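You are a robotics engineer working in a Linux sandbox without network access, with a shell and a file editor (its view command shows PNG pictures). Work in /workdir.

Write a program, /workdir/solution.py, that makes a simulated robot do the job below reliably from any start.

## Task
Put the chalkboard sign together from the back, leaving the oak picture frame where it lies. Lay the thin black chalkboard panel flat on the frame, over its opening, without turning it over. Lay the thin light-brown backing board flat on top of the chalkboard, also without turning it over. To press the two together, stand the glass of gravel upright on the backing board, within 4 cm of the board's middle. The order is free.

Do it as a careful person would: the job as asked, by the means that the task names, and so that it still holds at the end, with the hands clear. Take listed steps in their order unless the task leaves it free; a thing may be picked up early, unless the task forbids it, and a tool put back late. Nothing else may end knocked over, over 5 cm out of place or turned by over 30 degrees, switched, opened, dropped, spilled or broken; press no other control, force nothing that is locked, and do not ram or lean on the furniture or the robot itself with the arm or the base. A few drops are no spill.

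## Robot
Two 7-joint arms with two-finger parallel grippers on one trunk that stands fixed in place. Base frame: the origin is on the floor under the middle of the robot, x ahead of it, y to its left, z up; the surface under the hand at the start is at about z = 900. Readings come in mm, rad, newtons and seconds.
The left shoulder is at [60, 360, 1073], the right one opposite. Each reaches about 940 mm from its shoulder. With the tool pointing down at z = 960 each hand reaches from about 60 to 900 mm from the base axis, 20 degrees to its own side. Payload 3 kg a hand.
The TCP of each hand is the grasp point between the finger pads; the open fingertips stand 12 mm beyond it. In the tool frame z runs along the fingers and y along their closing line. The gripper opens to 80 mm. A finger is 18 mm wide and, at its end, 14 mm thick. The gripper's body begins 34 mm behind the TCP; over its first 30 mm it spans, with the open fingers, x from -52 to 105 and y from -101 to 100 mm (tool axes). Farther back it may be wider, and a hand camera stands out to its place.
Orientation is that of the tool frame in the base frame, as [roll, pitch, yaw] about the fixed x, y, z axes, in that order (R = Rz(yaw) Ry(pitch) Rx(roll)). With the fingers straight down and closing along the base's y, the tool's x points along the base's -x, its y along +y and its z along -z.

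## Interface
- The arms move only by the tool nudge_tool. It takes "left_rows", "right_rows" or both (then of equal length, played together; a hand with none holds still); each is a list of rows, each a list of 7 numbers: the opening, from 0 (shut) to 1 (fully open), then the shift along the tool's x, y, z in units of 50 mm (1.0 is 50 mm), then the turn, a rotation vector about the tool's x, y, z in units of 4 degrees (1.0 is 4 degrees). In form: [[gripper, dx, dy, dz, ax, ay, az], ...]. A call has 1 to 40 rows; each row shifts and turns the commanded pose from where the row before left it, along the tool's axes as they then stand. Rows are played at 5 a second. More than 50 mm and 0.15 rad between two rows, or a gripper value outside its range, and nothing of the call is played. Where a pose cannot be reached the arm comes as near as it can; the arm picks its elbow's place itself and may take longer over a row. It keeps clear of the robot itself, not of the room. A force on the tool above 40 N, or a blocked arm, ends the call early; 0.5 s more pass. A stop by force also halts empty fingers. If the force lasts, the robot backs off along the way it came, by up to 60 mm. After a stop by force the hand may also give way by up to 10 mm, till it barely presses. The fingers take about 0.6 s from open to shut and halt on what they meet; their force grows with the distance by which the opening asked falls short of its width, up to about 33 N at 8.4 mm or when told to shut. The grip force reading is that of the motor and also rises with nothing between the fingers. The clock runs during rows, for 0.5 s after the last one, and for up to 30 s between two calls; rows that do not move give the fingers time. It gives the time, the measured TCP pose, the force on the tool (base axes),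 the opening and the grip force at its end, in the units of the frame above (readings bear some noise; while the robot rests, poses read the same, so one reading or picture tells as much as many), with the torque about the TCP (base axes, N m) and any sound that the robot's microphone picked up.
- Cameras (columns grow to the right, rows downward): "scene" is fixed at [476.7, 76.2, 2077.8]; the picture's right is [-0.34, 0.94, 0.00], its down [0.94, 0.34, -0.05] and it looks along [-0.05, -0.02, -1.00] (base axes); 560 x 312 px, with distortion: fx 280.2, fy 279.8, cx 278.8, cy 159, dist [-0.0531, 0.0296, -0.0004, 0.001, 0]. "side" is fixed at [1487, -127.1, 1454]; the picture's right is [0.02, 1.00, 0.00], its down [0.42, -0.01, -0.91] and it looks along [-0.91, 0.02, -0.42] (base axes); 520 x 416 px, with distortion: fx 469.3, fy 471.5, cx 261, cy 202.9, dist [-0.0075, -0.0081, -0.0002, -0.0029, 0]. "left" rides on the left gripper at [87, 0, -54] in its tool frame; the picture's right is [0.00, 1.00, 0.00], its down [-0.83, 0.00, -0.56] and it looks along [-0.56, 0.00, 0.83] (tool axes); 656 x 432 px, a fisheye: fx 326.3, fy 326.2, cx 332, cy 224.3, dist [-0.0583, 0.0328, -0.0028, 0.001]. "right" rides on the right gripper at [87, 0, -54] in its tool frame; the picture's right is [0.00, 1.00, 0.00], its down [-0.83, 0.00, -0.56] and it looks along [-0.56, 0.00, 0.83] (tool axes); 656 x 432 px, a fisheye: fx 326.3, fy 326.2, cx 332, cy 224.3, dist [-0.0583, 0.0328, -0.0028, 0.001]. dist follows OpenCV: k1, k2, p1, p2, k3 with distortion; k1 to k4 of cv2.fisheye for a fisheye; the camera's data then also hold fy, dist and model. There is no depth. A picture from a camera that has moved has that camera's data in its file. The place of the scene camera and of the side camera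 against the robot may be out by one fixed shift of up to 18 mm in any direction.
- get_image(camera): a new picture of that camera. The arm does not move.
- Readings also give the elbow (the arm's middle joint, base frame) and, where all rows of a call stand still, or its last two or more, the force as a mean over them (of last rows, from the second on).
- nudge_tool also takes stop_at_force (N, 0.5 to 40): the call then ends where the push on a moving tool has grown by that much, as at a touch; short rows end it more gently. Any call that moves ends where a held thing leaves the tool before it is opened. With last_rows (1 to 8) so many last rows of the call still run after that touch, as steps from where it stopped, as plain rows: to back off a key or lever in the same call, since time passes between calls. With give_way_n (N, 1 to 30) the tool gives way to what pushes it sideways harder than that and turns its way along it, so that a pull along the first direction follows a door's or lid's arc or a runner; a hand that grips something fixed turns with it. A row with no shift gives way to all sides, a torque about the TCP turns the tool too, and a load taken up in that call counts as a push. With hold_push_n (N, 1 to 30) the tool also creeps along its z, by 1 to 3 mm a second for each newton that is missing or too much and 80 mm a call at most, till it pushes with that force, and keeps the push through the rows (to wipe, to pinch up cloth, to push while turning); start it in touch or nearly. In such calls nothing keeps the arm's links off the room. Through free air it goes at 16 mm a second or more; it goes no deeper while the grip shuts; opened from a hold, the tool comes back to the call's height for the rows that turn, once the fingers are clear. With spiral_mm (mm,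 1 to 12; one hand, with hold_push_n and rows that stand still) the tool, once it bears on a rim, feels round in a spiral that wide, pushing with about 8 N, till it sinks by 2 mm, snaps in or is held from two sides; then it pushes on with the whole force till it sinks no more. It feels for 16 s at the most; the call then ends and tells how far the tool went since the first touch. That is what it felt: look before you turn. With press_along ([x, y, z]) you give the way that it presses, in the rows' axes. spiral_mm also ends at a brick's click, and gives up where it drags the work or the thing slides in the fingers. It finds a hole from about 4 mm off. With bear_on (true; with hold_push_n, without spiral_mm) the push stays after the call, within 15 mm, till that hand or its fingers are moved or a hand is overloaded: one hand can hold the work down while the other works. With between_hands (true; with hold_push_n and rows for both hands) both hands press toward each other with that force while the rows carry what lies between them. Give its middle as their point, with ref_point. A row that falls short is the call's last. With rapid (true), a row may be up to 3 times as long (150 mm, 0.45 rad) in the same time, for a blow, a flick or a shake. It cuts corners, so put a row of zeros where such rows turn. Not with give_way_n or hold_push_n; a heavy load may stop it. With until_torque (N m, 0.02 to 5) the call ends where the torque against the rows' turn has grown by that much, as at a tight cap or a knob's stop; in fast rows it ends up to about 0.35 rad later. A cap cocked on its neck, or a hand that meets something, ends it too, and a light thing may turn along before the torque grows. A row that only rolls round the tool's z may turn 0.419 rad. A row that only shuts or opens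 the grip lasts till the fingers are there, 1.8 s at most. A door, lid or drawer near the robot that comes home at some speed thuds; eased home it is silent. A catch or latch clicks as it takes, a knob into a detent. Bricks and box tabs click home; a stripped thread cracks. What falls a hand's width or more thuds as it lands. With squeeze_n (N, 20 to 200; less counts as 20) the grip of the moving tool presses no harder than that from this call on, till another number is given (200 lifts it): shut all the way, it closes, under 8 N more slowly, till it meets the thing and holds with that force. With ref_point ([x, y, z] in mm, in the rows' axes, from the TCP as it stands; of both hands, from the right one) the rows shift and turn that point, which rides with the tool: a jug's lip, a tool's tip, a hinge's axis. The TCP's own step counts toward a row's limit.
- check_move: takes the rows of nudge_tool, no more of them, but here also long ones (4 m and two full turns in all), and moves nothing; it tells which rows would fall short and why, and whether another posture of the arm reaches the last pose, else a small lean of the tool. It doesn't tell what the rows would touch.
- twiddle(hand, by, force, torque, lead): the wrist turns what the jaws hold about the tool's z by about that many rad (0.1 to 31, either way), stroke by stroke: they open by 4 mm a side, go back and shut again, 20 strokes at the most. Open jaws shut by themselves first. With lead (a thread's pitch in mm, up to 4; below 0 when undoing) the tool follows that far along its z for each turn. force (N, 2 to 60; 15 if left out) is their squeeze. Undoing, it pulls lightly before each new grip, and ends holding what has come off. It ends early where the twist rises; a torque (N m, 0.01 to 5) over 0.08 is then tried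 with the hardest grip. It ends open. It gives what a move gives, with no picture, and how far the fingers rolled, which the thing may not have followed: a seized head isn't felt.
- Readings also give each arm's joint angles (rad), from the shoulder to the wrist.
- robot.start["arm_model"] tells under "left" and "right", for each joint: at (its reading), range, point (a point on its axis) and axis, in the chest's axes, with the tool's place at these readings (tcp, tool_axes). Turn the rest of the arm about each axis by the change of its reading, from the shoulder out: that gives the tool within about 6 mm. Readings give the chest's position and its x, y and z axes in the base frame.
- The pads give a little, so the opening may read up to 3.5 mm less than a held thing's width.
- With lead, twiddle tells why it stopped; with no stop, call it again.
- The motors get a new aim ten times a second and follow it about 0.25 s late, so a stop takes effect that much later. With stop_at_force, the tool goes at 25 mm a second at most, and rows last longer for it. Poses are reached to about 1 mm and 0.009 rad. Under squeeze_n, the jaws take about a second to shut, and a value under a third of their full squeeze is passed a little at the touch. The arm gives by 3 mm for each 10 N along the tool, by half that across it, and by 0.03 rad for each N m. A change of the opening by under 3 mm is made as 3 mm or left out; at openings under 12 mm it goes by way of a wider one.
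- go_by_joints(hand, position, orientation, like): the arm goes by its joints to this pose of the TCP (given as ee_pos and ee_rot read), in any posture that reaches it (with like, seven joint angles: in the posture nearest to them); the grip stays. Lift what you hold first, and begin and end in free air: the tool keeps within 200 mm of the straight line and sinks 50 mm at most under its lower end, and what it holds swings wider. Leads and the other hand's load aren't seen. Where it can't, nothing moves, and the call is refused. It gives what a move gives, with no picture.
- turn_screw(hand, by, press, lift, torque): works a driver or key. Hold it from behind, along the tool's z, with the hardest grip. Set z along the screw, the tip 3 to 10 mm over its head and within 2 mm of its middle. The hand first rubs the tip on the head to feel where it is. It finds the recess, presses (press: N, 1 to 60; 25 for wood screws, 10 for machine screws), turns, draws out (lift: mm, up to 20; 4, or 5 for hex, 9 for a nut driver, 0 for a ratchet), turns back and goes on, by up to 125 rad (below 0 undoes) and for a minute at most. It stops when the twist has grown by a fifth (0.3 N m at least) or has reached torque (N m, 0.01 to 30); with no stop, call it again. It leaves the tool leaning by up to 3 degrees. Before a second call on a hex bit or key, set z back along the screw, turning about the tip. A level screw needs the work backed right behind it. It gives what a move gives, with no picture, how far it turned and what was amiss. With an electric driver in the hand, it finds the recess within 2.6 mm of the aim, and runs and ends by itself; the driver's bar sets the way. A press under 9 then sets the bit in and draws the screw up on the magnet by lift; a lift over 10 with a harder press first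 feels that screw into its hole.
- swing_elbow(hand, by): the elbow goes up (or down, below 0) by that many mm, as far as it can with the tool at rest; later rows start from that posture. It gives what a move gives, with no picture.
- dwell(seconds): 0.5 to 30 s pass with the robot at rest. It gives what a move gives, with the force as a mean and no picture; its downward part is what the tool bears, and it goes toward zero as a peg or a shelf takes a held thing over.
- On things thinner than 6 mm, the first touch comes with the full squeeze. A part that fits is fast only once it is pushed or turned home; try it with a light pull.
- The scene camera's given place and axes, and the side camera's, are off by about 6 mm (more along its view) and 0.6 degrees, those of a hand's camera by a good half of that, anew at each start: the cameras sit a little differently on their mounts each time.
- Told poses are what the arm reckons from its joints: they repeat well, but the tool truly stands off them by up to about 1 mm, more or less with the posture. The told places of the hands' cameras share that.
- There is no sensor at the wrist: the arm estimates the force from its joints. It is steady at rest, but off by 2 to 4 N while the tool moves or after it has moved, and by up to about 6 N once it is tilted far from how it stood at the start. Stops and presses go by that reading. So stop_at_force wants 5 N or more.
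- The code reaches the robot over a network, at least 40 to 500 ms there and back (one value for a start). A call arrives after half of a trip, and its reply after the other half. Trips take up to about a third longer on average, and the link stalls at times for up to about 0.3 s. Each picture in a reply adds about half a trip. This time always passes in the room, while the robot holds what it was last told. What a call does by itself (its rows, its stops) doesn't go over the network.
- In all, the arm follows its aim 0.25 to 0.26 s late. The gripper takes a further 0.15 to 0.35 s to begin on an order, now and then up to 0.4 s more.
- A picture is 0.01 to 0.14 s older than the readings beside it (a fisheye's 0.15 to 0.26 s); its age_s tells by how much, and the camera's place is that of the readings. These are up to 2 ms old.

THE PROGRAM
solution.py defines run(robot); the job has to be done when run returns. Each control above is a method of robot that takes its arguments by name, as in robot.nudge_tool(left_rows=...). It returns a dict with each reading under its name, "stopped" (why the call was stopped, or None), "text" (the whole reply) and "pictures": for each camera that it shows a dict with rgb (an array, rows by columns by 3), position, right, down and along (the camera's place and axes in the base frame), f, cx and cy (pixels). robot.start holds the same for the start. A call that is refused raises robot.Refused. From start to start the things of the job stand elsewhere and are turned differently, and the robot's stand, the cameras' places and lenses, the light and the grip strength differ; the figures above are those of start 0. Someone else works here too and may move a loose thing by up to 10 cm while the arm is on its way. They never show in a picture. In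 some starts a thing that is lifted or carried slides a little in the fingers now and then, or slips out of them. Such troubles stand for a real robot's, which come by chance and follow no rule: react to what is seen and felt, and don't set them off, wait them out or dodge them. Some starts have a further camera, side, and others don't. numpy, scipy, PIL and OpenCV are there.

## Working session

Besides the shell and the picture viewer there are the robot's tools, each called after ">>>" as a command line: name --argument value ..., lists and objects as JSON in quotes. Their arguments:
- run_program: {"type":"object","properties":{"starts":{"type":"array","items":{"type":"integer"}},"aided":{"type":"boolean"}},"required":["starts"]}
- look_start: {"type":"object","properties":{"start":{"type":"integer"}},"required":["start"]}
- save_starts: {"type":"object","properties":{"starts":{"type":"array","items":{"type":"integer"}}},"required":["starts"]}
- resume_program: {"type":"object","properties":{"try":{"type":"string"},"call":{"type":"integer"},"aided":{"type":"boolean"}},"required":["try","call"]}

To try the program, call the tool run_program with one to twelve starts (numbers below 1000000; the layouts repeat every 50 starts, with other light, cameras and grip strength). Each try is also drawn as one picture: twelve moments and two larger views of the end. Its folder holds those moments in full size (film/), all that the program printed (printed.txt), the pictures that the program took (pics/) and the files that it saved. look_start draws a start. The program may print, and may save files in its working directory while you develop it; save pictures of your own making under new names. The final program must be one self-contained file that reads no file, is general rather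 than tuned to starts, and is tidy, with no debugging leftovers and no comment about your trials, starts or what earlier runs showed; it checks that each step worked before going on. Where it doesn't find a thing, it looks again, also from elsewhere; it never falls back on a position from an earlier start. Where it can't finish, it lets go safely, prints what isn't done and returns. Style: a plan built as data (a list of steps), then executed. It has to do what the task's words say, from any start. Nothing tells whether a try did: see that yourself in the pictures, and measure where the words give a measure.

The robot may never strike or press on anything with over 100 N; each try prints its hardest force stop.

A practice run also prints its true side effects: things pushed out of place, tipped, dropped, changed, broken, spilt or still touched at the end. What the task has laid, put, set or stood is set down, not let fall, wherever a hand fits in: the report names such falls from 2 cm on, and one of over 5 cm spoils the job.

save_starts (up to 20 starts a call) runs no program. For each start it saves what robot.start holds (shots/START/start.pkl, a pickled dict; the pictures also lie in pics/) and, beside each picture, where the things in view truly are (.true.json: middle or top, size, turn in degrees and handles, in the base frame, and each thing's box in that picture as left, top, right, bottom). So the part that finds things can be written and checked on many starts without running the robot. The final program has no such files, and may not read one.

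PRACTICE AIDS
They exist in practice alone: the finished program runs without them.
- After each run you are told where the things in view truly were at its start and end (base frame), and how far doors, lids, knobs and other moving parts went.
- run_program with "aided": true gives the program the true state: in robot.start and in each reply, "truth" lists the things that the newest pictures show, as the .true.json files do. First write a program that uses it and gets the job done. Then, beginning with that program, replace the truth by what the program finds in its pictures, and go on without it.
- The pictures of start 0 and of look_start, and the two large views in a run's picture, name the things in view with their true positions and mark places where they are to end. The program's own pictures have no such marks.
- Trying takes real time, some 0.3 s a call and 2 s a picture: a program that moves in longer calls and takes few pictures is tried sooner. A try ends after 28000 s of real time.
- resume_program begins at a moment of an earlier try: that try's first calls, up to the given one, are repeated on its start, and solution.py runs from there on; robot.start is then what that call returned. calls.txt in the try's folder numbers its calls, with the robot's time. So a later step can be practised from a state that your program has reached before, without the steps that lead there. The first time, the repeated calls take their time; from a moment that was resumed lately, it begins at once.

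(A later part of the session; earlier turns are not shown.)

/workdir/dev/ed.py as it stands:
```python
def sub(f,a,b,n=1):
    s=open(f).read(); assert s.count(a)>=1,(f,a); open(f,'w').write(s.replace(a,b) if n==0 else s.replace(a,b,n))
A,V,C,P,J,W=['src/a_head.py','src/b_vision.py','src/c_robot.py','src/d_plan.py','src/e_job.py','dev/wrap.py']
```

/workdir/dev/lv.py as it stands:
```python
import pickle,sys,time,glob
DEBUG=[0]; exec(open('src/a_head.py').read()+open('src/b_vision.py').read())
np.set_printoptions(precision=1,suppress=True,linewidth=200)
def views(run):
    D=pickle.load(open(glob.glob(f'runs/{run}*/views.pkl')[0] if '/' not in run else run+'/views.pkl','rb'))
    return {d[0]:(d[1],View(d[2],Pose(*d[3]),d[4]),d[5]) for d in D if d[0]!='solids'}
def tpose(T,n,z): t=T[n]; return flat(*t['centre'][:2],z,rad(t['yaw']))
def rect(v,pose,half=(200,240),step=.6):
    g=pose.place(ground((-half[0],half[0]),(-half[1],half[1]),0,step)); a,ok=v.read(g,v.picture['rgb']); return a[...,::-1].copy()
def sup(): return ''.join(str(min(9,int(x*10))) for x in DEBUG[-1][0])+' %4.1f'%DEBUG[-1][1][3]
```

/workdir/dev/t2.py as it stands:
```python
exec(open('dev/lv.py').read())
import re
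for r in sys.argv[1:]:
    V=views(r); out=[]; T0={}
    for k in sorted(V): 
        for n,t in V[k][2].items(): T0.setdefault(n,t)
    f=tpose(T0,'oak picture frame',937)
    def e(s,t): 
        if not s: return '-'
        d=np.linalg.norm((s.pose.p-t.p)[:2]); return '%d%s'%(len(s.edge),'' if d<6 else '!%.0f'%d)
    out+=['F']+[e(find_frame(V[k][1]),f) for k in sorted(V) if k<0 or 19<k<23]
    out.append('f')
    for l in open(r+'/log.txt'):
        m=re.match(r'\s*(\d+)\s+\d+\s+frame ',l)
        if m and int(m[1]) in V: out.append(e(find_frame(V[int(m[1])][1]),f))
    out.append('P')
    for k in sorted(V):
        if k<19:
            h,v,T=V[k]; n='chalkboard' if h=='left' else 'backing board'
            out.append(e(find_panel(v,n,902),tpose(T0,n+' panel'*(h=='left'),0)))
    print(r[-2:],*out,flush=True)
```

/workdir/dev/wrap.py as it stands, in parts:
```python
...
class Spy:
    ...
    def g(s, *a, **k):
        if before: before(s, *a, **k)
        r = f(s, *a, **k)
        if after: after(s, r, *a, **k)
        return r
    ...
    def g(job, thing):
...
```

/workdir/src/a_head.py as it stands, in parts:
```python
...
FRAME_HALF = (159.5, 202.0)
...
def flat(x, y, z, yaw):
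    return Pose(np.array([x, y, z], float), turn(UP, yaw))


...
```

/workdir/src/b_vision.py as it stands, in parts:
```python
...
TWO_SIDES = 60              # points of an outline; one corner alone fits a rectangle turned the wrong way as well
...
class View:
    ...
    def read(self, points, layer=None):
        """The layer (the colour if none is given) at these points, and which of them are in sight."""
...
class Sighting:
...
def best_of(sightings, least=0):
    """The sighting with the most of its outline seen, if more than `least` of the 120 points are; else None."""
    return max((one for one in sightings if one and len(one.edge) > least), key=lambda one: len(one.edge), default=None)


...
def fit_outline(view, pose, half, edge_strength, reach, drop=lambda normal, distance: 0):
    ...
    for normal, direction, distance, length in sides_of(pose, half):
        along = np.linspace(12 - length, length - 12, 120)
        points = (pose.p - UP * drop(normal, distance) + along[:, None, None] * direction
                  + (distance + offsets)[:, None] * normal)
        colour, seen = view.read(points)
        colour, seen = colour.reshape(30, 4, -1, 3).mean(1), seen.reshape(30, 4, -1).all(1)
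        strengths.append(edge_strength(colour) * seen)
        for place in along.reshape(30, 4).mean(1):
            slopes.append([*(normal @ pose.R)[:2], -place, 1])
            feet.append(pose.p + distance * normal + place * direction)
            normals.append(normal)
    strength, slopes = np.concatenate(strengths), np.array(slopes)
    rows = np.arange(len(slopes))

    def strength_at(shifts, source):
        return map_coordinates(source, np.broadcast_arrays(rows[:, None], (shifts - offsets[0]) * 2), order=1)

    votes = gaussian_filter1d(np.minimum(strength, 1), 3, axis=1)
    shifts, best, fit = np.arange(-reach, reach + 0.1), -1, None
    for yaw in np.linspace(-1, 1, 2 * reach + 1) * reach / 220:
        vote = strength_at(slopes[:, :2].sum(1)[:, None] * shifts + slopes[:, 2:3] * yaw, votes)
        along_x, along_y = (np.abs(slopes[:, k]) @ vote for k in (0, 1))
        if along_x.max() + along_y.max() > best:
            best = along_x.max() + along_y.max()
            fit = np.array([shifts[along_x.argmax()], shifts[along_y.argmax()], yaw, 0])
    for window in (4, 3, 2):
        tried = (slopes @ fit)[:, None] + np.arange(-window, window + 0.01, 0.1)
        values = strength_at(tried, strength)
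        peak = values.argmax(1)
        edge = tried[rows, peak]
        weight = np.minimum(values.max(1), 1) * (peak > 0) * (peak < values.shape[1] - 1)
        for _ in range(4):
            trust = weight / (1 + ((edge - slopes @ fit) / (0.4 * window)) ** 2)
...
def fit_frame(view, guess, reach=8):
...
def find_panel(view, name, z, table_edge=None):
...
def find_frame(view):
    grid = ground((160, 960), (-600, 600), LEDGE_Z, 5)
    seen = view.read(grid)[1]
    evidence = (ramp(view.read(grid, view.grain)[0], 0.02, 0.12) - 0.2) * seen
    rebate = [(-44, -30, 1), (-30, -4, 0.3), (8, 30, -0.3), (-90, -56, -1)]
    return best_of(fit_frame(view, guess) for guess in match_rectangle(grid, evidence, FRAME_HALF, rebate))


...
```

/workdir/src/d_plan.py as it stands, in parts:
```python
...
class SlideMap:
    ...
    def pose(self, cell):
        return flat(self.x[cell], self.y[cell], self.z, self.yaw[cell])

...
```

View /workdir/v/a.png

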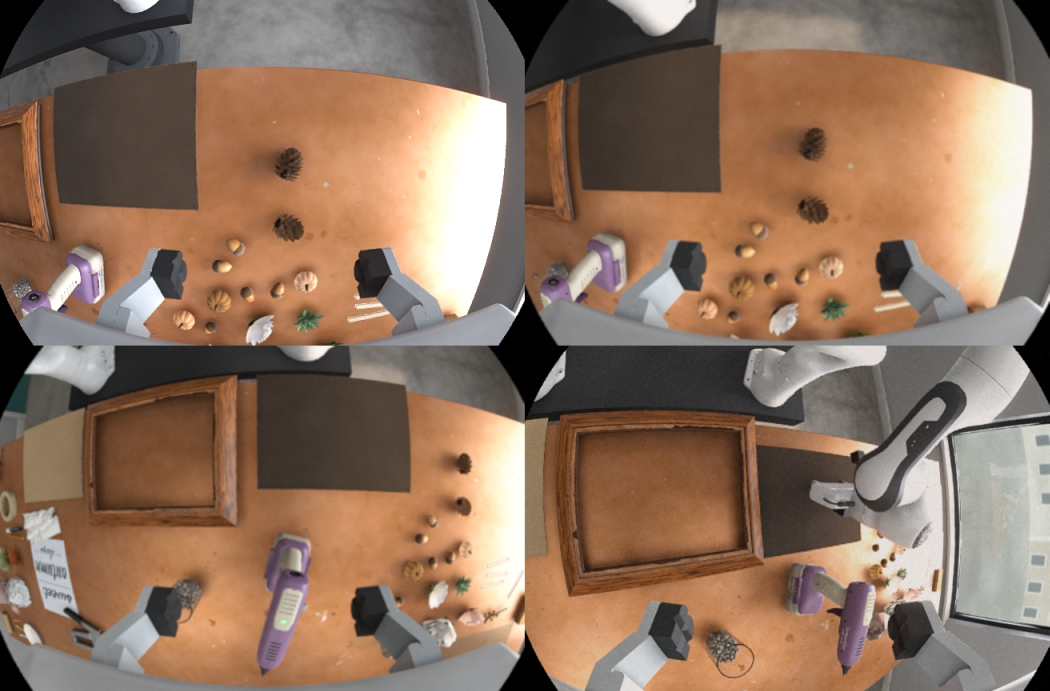

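```bash
cd /workdir; cat > dev/t1.py <<'EOF'
exec(open('dev/lv.py').read())
ims=[]
mr=match_rectangle
def match_rectangle(g,e,*a):
    global EV,G; EV=e; G=mr(g,e,*a); return G
for r in ('59','54'):
    V=views('runs/018_start'+r); h,v,T=V[8]; del DEBUG[1:]; s=find_panel(v,'chalkboard',902); print(v.camera.p,[(g.p,round(np.degrees(g.yaw))) for g in G], s and np.degrees(s.pose.yaw))
    a=rect(v,flat(460,400,902,0),(300,400),2); e=cv2.resize(EV[:120,180:340].astype('f4'),a.shape[1::-1]); ims.append(np.hstack([a,np.dstack([((e+.4)*255).clip(0,255).astype('u1')]*3)]))
cv2.imwrite('v/a.png',np.vstack(ims))
EOF
python3 dev/t1.py
```

```text
[ 475.   690.4 1302.9] [(array([475., 420., 902.]), 0), (array([430., 380., 902.]), -90), (array([445., 390., 902.]), 45)] -90.03196056586168
[ 399.5  692.4 1300.5] [(array([375., 415., 902.]), 0), (array([350., 375., 902.]), -90), (array([355., 385., 902.]), 45), (array([345., 380., 902.]), 54)] None
```

View /workdir/v/a.png

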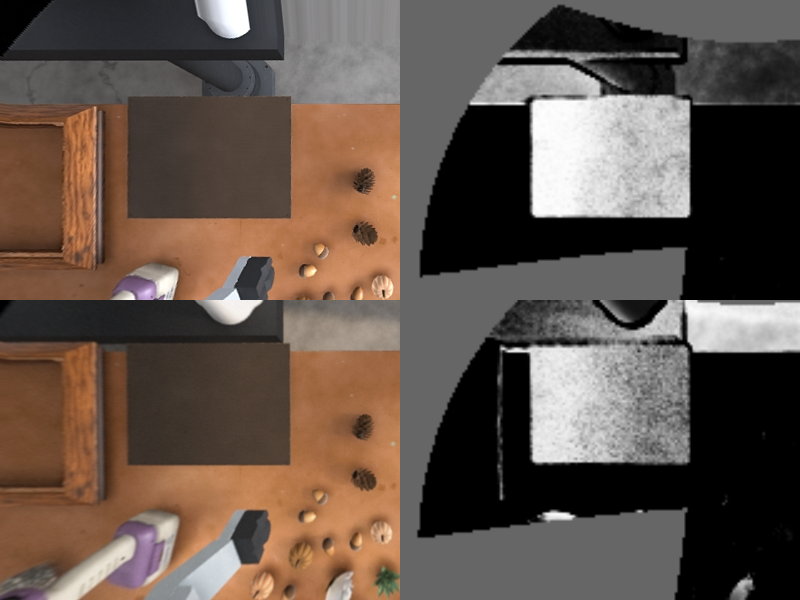

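```bash
cd /workdir; grep -h " confirm" runs/01[5-8]*/log.txt | awk '{print $4}' | sort -n | awk '{a[NR]=$1} END{print NR, a[1],a[2],a[3], a[int(NR/2)], a[NR-3],a[NR-2],a[NR-1],a[NR]}'; python3 - <<'EOF'
exec(open('dev/ed.py').read())
sub(V,"slopes.append([*(normal @ pose.R)[:2], -place, 1])","slopes.append([*(normal @ pose.R)[:2], -place, distance / np.mean(half)])")
sub(V,'''    for yaw in np.linspace(-1, 1, 2 * reach + 1) * reach / 220:
        vote = strength_at(slopes[:, :2].sum(1)[:, None] * shifts + slopes[:, 2:3] * yaw, votes)
''','''    for yaw, size in product(np.linspace(-1, 1, 2 * reach + 1) * reach / 220, (0, -2.5, 2.5)):
        vote = strength_at(slopes[:, :2].sum(1)[:, None] * shifts + (slopes[:, 2:] @ (yaw, size))[:, None], votes)
        vote *= 1 - 0.02 * abs(size)
''')
sub(V,"shifts[along_y.argmax()], yaw, 0])","shifts[along_y.argmax()], yaw, size])")
sub(V,'''    return best_of(fit_frame(view, guess) for guess in match_rectangle(grid, evidence, FRAME_HALF, rebate))''','''    guesses = match_rectangle(grid, evidence, FRAME_HALF, rebate)
    return best_of((fit_frame(view, guess) for guess in guesses), TWO_SIDES)''')
EOF
(python3 dev/t2.py runs/018_start{51,52,54,55,57} > v/s1.txt 2>&1 & python3 dev/t2.py runs/018_start{59,60,61,62,63} > v/s2.txt 2>&1; wait); cat v/s1.txt v/s2.txt | cut -c1-330
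```

```text
141 None 0.7 0.9 3.6 8.6 9.1 10.2 10.3
51 F 76 94!10 - - f 84 85 85 P 120 120 116 118 105!6 116
52 F 70!11 75 - - f 81 83 82 P 120 119 94!12 116!8 107 115
54 F 71!7 81!11 - - f 82 85 88 P 101 120 89!6 100 111 113
55 F 81 86 - - f 81 82 77 P 117 120 90 109 115 116!6
57 F 67 71 - - f 84 86 83 P 120 120 110 114 97 117
59 F 84!10 67 - - f 90 88 83 P 120 120 114!10 115 115!8 116
60 F 86!8 87 - - f 89 86 P 120 120 107 117 119!6 116
61 F 69 82 - - f 90 88 79 P 120 120 119 115 108 116
62 F 75 81 - - f 82 84 87 P 120 120 119 118 116 115
63 F 79 86 - - f 86 86 85 P 120 120 109 117 115 117
```

```bash
cd /workdir; wc src/*; cat build.sh; cat src/a_head.py
```

```text
  151   570  4504 src/a_head.py
  285  1776 14242 src/b_vision.py
  190  1048  9102 src/c_robot.py
  431  2928 23565 src/d_plan.py
  555  2730 26193 src/e_job.py
 1612  9052 77606 total
#!/bin/bash
# build.sh dev|final
cd /workdir
if [ "$1" = final ]; then cat src/a_head.py src/b_vision.py src/c_robot.py src/d_plan.py src/e_job.py | grep -v '^ *if DEBUG' > solution.py
else (cat src/a_head.py; echo 'DEBUG=[0]'; cat src/b_vision.py src/c_robot.py src/d_plan.py src/e_job.py dev/wrap.py) > solution.py; fi
python3 -m py_compile solution.py; python3 -m pyflakes solution.py 2>/dev/null | head
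"""Puts a chalkboard sign together: chalkboard into the frame, backing board on it, glass on top.

Each panel is slid over the table's near edge with the fingertips, turned so that a level hand can
take it by its faces, carried over, lowered far edge first and nudged home in the frame's rebate.
Lengths are in mm and angles in radians, in the robot's base frame.
"""
from dataclasses import dataclass
from itertools import product

import cv2
import numpy as np
from scipy.ndimage import gaussian_filter1d, grey_erosion, map_coordinates, maximum_filter
from scipy.optimize import least_squares
from scipy.spatial import cKDTree
from scipy.spatial.distance import cdist
from scipy.spatial.transform import Rotation

TABLE_Z = 900.0
PANEL_HALF = (124.5, 167.0)
PANEL_THICK = 2.0
FRAME_HALF = (159.5, 202.0)
FRAME_SHOULDER_Z = 921.0        # top of the frame's outer wall
LEDGE_Z = 937.0                 # floor of the rebate that takes the panels
LEDGE_WIDTH = 7.0
FRAME_TOP_Z = 942.0
GLASS_RADIUS = 36.5
GLASS_HEIGHT = 100.0
GLUE_GUN_HEIGHT = 216.0
FINGERTIP = 12.0                # from the TCP to the fingertips
OPENING = 80.0

SIDE = {'left': 1, 'right': -1}
OTHER = {'left': 'right', 'right': 'left'}
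UP = np.array([0.0, 0.0, 1.0])
rad = np.radians


class Setback(Exception):
    """A step did not work out; the text tells what was seen or felt."""


# ---------------------------------------------------------------- geometry

def unit(vector):
    return np.asarray(vector, float) / np.linalg.norm(vector)


def turn(axis, angle):
    return Rotation.from_rotvec(unit(axis) * angle).as_matrix()


def heading(angle):
    return np.array([np.cos(angle), np.sin(angle), 0.0])


def bearing(vector):
    return float(np.arctan2(vector[1], vector[0]))


def wrap(angle, period=2 * np.pi):
    return (angle + period / 2) % period - period / 2


def at_height(point, z):
    return np.array([point[0], point[1], z], float)


def axes_from(z, y):
    z = unit(z)
    y = unit(y - z * np.dot(y, z))
    return np.column_stack([np.cross(y, z), y, z])


@dataclass
class Pose:
    p: np.ndarray
    R: np.ndarray

    def __matmul__(self, other):
        return Pose(self.p + self.R @ other.p, self.R @ other.R)

    def inverse(self):
        return Pose(-self.R.T @ self.p, self.R.T)

    def place(self, points):
        return self.p + np.asarray(points) @ self.R.T

    def shifted(self, shift):
        return Pose(self.p + shift, self.R)

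    def backed(self, distance):
        return self.shifted(-distance * self.R[:, 2])

    def raised_to(self, z):
        return Pose(at_height(self.p, z), self.R)

    def turned(self, point, axis, angle):
        R = turn(axis, angle)
        return Pose(point + R @ (self.p - point), R @ self.R)

    @property
    def yaw(self):
        return bearing(self.R[:, 0])


def flat(x, y, z, yaw):
    return Pose(np.array([x, y, z], float), turn(UP, yaw))


def steps_between(start, way, step, angle):
    """The way cut into poses at most `step` and `angle` apart."""
    poses = []
    for goal in way:
        spin = Rotation.from_matrix(start.R.T @ goal.R).as_rotvec()
        count = int(max(np.linalg.norm(goal.p - start.p) / step, np.linalg.norm(spin) / angle)) + 1
        shares = np.arange(1, count + 1) / count
        turns = Rotation.from_rotvec(np.outer(shares, spin)).as_matrix()
        poses += [Pose(start.p + s * (goal.p - start.p), start.R @ R) for s, R in zip(shares, turns)]
        start = goal
    return poses


def sides_of(pose, half):
    """Outward normal, direction, distance from the middle and half length of a rectangle's sides."""
    x, y = pose.R[:, 0], pose.R[:, 1]
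    return [(x, y, half[0], half[1]), (y, -x, half[1], half[0]),
            (-x, -y, half[0], half[1]), (-y, x, half[1], half[0])]


@dataclass
class Block:
    """An upright box that reaches down to the floor; `top` is the middle of its top."""
    top: Pose
    half: tuple
    margin: float = 0.0

    def distance(self, points):
        local = (points - self.top.p) @ self.top.R
        over = np.concatenate([np.abs(local[..., :2]) - self.half, local[..., 2:]], -1)
        return np.linalg.norm(over.clip(0), axis=-1) + over.max(-1).clip(None, 0) - self.margin


class Cloud:
    """A thing known only by points on it."""

    def __init__(self, points, margin):
        self.tree, self.margin = cKDTree(points), margin

    def distance(self, points):
        return self.tree.query(points, distance_upper_bound=150)[0].clip(0, 150) - self.margin
```

```bash
cd /workdir; cat src/b_vision.py
```

```text
# ---------------------------------------------------------------- seeing

# Colours are (log green, log red/green, log green/blue): middle and spread.
TABLE_COLOUR = np.array([4.65, 0.39, 0.38])
COLOURS = {
    'chalkboard': ((4.35, 0.13, 0.08), (0.75, 0.12, 0.10)),
    'backing board': ((4.90, 0.14, 0.22), (0.75, 0.11, 0.10)),
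    'gravel': ((4.70, 0.06, 0.07), (1.10, 0.14, 0.14)),
}
TWO_SIDES = 60              # points of an outline; one corner alone fits a rectangle turned the wrong way as well
EDGE_WEIGHTS = np.array([1.0, 2.0, 2.0])


def likeness(colour, name):
    middle, spread = COLOURS[name]
    return np.exp(-0.5 * (((colour - middle) / spread) ** 4).sum(-1))


def saturation(colour):
    return colour[..., 1] + colour[..., 2]


def ramp(values, low, high):
    return np.clip((values - low) / (high - low), 0, 1)


def ground(x_range, y_range, z, step):
    x, y = np.meshgrid(np.arange(*x_range, step), np.arange(*y_range, step), indexing='ij')
    return np.stack([x, y, np.full(x.shape, z)], -1).astype(float)


class View:
    """A hand camera's picture that can be read at points of the room."""

    def __init__(self, picture, mount, cast):
        self.picture = picture
        axes = np.column_stack([picture[name] for name in ('right', 'down', 'along')])
        self.camera = Pose(np.array(picture['position'], float), axes) @ mount
        red, green, blue = np.log(cv2.GaussianBlur(picture['rgb'].astype('f4'), (0, 0), 0.6) + 6).transpose(2, 0, 1)
        self.colour = (np.dstack([green, red - green, green - blue]) - cast).astype('f4')
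        self.dark_lines = cv2.GaussianBlur(green, (0, 0), 2) - green
        self.grain = cv2.GaussianBlur(np.abs(self.dark_lines), (0, 0), 1.5)

    def read(self, points, layer=None):
        """The layer (the colour if none is given) at these points, and which of them are in sight."""
        picture = self.picture
        x, y, z = np.moveaxis(self.camera.inverse().place(points), -1, 0)
        radius = np.hypot(x, y) + 1e-9
        angle = np.arctan2(radius, z)
        scale = angle * np.polyval([*picture['dist'][::-1], 1], angle ** 2) / radius
        u, v = picture['f'] * x * scale + picture['cx'], picture['fy'] * y * scale + picture['cy']
        on_fingers = (y * scale > 0.235) & (np.abs(x * scale) > 0.27) | (y * scale > 0.55)
        seen = (angle < 1.0) & (u > 1) & (u < self.colour.shape[1] - 2) & (v > 1) & ~on_fingers
        values = cv2.remap(self.colour if layer is None else layer, u.astype('f4'), v.astype('f4'),
                           cv2.INTER_CUBIC, borderMode=cv2.BORDER_REPLICATE)
        return values, seen

    def colour_cast(self):
        """How far this camera's table colour is from the usual one."""
        colour, seen = self.read(ground((420, 900), (-600, 600), TABLE_Z, 10))
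        wood = colour[seen & (saturation(colour) > 0.45)]
        return np.median(wood, 0) - TABLE_COLOUR if len(wood) > 100 else np.zeros(3)


@dataclass
class Sighting:
    pose: Pose
    view: View
    edge: np.ndarray        # the points of its outline that were seen


def best_of(sightings, least=0):
    """The sighting with the most of its outline seen, if more than `least` of the 120 points are; else None."""
    return max((one for one in sightings if one and len(one.edge) > least), key=lambda one: len(one.edge), default=None)


def match_rectangle(grid, evidence, half, bands):
    """The likeliest poses, for different turns, at which the evidence fits bands (from, to, weight) round an outline."""
    step = grid[1, 0, 0] - grid[0, 0, 0]
    reach = int((np.hypot(*half) + 40) / step)
    x, y = np.mgrid[-reach:reach + 1, -reach:reach + 1] * step
    scores, poses = [], []
    for yaw in rad(np.arange(-90, 90, 3)):
        cos, sin = np.cos(yaw), np.sin(yaw)
        outside = np.maximum(np.abs(x * cos + y * sin) - half[0], np.abs(y * cos - x * sin) - half[1])
        masks = [((outside > low) & (outside <= high), weight) for low, high, weight in bands]
        kernel = sum(mask * weight / mask.sum() for mask, weight in masks).astype('f4')
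        score = cv2.filter2D(evidence.astype('f4'), -1, kernel, borderType=cv2.BORDER_CONSTANT)
        scores.append(score.max())
        poses.append(flat(*grid[np.unravel_index(score.argmax(), score.shape)], yaw))
    peaks = maximum_filter(scores, 5, mode='wrap') == scores
    return [poses[k] for k in np.argsort(scores)[::-1] if peaks[k]][:4]


def fit_outline(view, pose, half, edge_strength, reach, drop=lambda normal, distance: 0):
    """Moves a rectangle within its plane onto the edges in the picture; None if they aren't there."""
    offsets = np.arange(-reach - 16, reach + 16.1, 0.5)
    strengths, slopes, feet, normals = [], [], [], []
    for normal, direction, distance, length in sides_of(pose, half):
        along = np.linspace(12 - length, length - 12, 120)
        points = (pose.p - UP * drop(normal, distance) + along[:, None, None] * direction
                  + (distance + offsets)[:, None] * normal)
        colour, seen = view.read(points)
        colour, seen = colour.reshape(30, 4, -1, 3).mean(1), seen.reshape(30, 4, -1).all(1)
        strengths.append(edge_strength(colour) * seen)
        for place in along.reshape(30, 4).mean(1):
            slopes.append([*(normal @ pose.R)[:2], -place, distance / np.mean(half)])
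            feet.append(pose.p + distance * normal + place * direction)
            normals.append(normal)
    strength, slopes = np.concatenate(strengths), np.array(slopes)
    rows = np.arange(len(slopes))

    def strength_at(shifts, source):
        return map_coordinates(source, np.broadcast_arrays(rows[:, None], (shifts - offsets[0]) * 2), order=1)

    votes = gaussian_filter1d(np.minimum(strength, 1), 3, axis=1)
    shifts, best, fit = np.arange(-reach, reach + 0.1), -1, None
    for yaw, size in product(np.linspace(-1, 1, 2 * reach + 1) * reach / 220, (0, -2.5, 2.5)):
        vote = strength_at(slopes[:, :2].sum(1)[:, None] * shifts + (slopes[:, 2:] @ (yaw, size))[:, None], votes)
        vote *= 1 - 0.02 * abs(size)
        along_x, along_y = (np.abs(slopes[:, k]) @ vote for k in (0, 1))
        if along_x.max() + along_y.max() > best:
            best = along_x.max() + along_y.max()
            fit = np.array([shifts[along_x.argmax()], shifts[along_y.argmax()], yaw, size])
    for window in (4, 3, 2):
        tried = (slopes @ fit)[:, None] + np.arange(-window, window + 0.01, 0.1)
        values = strength_at(tried, strength)
        peak = values.argmax(1)
        edge = tried[rows, peak]
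        weight = np.minimum(values.max(1), 1) * (peak > 0) * (peak < values.shape[1] - 1)
        for _ in range(4):
            trust = weight / (1 + ((edge - slopes @ fit) / (0.4 * window)) ** 2)
            normal_matrix = slopes.T @ (slopes * trust[:, None]) + np.diag([0.01, 0.01, 100, 2])
            fit = np.linalg.solve(normal_matrix, slopes.T @ (trust * edge))
    good = (weight > 0.4) & (np.abs(edge - slopes @ fit) < 1.5)
    support = good.reshape(4, 30).mean(1)
    if DEBUG: DEBUG.append((support.round(2), fit.round(3)))
    if support.mean() < 0.33 or min(support[0::2].sum(), support[1::2].sum()) < 0.4:
        return None
    return Sighting(pose @ flat(fit[0], fit[1], 0, fit[2]), view, (feet + edge[:, None] * normals)[good])


def fit_panel(view, name, guess, reach=12):
    def edge_strength(colour):
        change = np.linalg.norm(gaussian_filter1d(colour, 2, axis=1, order=1) * EDGE_WEIGHTS, axis=-1)
        inside = np.roll(likeness(colour, name), 9, axis=1) * np.roll(ramp(change, 0.022, 0.008), 12, axis=1)
        return change / 0.025 * gaussian_filter1d(inside, 3, axis=1)

    return fit_outline(view, guess, PANEL_HALF, edge_strength, reach)


def fit_frame(view, guess, reach=8):
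    def edge_strength(colour):
        change = gaussian_filter1d(colour, 2.5, axis=1, order=1)
        wood = np.roll(ramp(saturation(colour), 0.65, 0.9), 8, axis=1)
        return (-saturation(change) + 0.3 * change[..., 0]).clip(0) / 0.022 * gaussian_filter1d(wood, 3, axis=1)

    def drop(normal, distance):
        wall_in_sight = (view.camera.p - guess.p) @ normal > distance
        return FRAME_SHOULDER_Z - TABLE_Z if wall_in_sight else 0

    return fit_outline(view, guess.raised_to(FRAME_SHOULDER_Z), np.array(FRAME_HALF) - 1.5, edge_strength, reach, drop)


def fit_opening(view, guess, reach=12):
    """The empty frame, measured finely by the rim of its opening: light ledge outside, dark wall inside."""
    def edge_strength(colour):
        return gaussian_filter1d(colour[..., 0], 2, axis=1, order=1).clip(0) / 0.09

    return fit_outline(view, guess.raised_to(LEDGE_Z), np.subtract(PANEL_HALF, LEDGE_WIDTH), edge_strength, reach)


def find_panel(view, name, z, table_edge=None):
    grid = ground((160, 960), (-900, 900), z, 5)
    colour, seen = view.read(grid)
    seen &= grid[..., 0] > (table_edge or 0)
    plain = ramp(view.read(grid, view.grain)[0], 0.08, 0.04)
    evidence = (likeness(colour, name) * plain - 0.4) * seen
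    guesses = match_rectangle(grid, evidence, PANEL_HALF, [(-200, -5, 1), (3, 25, -1)])
    return best_of((fit_panel(view, name, guess) for guess in guesses), TWO_SIDES)


def find_frame(view):
    grid = ground((160, 960), (-600, 600), LEDGE_Z, 5)
    seen = view.read(grid)[1]
    evidence = (ramp(view.read(grid, view.grain)[0], 0.02, 0.12) - 0.2) * seen
    rebate = [(-44, -30, 1), (-30, -4, 0.3), (8, 30, -0.3), (-90, -56, -1)]
    guesses = match_rectangle(grid, evidence, FRAME_HALF, rebate)
    return best_of((fit_frame(view, guess) for guess in guesses), TWO_SIDES)


def find_table_edge(view, frame):
    """The x of the table's near edge, from where the wood begins beside the frame."""
    grid = ground((150, 560), (-900, 900), TABLE_Z, 2)
    colour, seen = view.read(grid)
    wood = cv2.erode(((saturation(colour) > 0.42) & seen).astype('u1'), np.ones((6, 1)), anchor=(0, 0))
    first, columns = wood.argmax(0), np.arange(grid.shape[1])
    starts = grid[first, columns]
    beside = Block(frame, FRAME_HALF).distance(starts) > 45
    x = starts[(first > 4) & seen[first - 5, columns] & beside, 0]
    if len(x) < 60:
        return None
    return float(np.median(x[x < np.sort(x)[30] + 8]))


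def ring_mean(values, step, inner, outer):
    reach = int(outer / step) + 1
    radius = np.hypot(*np.mgrid[-reach:reach + 1, -reach:reach + 1]) * step
    ring = ramp(radius, inner - step, inner) * ramp(radius, outer + step, outer)
    return cv2.filter2D(values.astype('f4'), -1, (ring / ring.sum()).astype('f4'), borderType=cv2.BORDER_CONSTANT)


def rim_score(view, grid):
    dark, seen = view.read(grid, view.dark_lines)
    step = grid[1, 0, 0] - grid[0, 0, 0]
    return ring_mean(np.tanh(dark / 0.06) * seen, step, GLASS_RADIUS - 0.5, GLASS_RADIUS + 0.5)


def fit_glass(view, foot, reach):
    """The foot of the glass whose rim fits best within reach of a guess, and how plainly that rim is seen."""
    x, y, z = foot + UP * GLASS_HEIGHT
    size = reach + GLASS_RADIUS + 4
    grid = ground((x - size, x + size), (y - size, y + size), z, 0.5)
    score = rim_score(view, grid) * (np.linalg.norm(grid - (x, y, z), axis=-1) < reach)
    return at_height(grid[np.unravel_index(score.argmax(), score.shape)], foot[2]), score.max()


def find_glass(view, foot_z, least=0.37):
    """The middle of the foot of an upright glass: a dark ring above a heap of grey stones."""
    grid = ground((260, 1120), (-640, 640), foot_z + GLASS_HEIGHT, 2)
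    heap = grid - UP * 60
    colour, seen = view.read(heap)
    stones = likeness(colour, 'gravel') * ramp(view.read(heap, view.grain)[0], 0.02, 0.045) * seen
    score = rim_score(view, grid) * (ring_mean(stones, 2, 0, 22) - ring_mean(stones, 2, 46, 60)).clip(0)
    rim = grid[np.unravel_index(score.argmax(), score.shape)]
    if DEBUG: o = score.copy(); o[np.linalg.norm(grid - rim, axis=-1) < 30] = 0; DEBUG.append((score.max(), o.max()))
    return fit_glass(view, at_height(rim, foot_z), 5)[0] if score.max() > least else None


def find_glue_gun(views):
    """Points that fill the purple glue gun, the one tall thing about, carved out from several views."""
    points = []
    for z in np.arange(TABLE_Z + GLUE_GUN_HEIGHT, TABLE_Z, -12):
        grid = ground((300, 1100), (-300, 700), z, 10)
        purple, bare = 0, False
        for view in views:
            colour, seen = view.read(grid)
            purple += seen & (colour[..., 2] < -0.13) & (colour[..., 1] > 0.06)
            bare |= seen & (colour[..., 1] > 0.2) & (colour[..., 2] > 0.18)
        points.append(grid[(purple >= 2) & ~bare])
    return np.vstack(points)


def find_clutter(view, edge, known):
    """Points on the small things that lie about on the table, the known blocks left out."""
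    grid = ground((edge + 25, edge + 420), (-880, 880), TABLE_Z + 10, 8)
    grain, seen = view.read(grid, view.grain)
    busy = seen & (grain > 0.07) & np.all([block.distance(grid) > 35 for block in known], 0)
    return grid[cv2.morphologyEx(busy.astype('u1'), cv2.MORPH_OPEN, np.ones((2, 2))) > 0]


def mount_error(sightings):
    """How the camera sits off its told place, from views of one panel; None if they disagree."""
    first = sightings[0].pose
    prior = np.array([3, 3, 3, rad(0.35), rad(0.35), rad(0.35), 1e3, 1e3, 1e3, 1])

    def mount(values):
        return Pose(values[:3], Rotation.from_rotvec(values[3:6]).as_matrix())

    def misses(values):
        panel, result = first @ flat(values[6], values[7], 0, values[8]), []
        for sighting in sightings:
            told = sighting.view.camera
            camera = told @ mount(values)
            rays = told.inverse().place(sighting.edge) @ camera.R.T
            height = camera.p[2] - first.p[2]
            local = panel.inverse().place(camera.p - rays * height / rays[:, 2:])
            result.append((np.abs(local[:, :2]) - PANEL_HALF).max(1) - values[9] * height / 500)
        return np.concatenate(result)

    values = least_squares(lambda v: np.append(misses(v) / 1.2, v / prior), np.zeros(10), loss='soft_l1').x
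    if DEBUG: DEBUG.append((np.abs(misses(values)).mean(), values))
    return mount(values) if np.abs(misses(values)).mean() < 0.8 and np.abs(values / prior).max() < 4 else None
```

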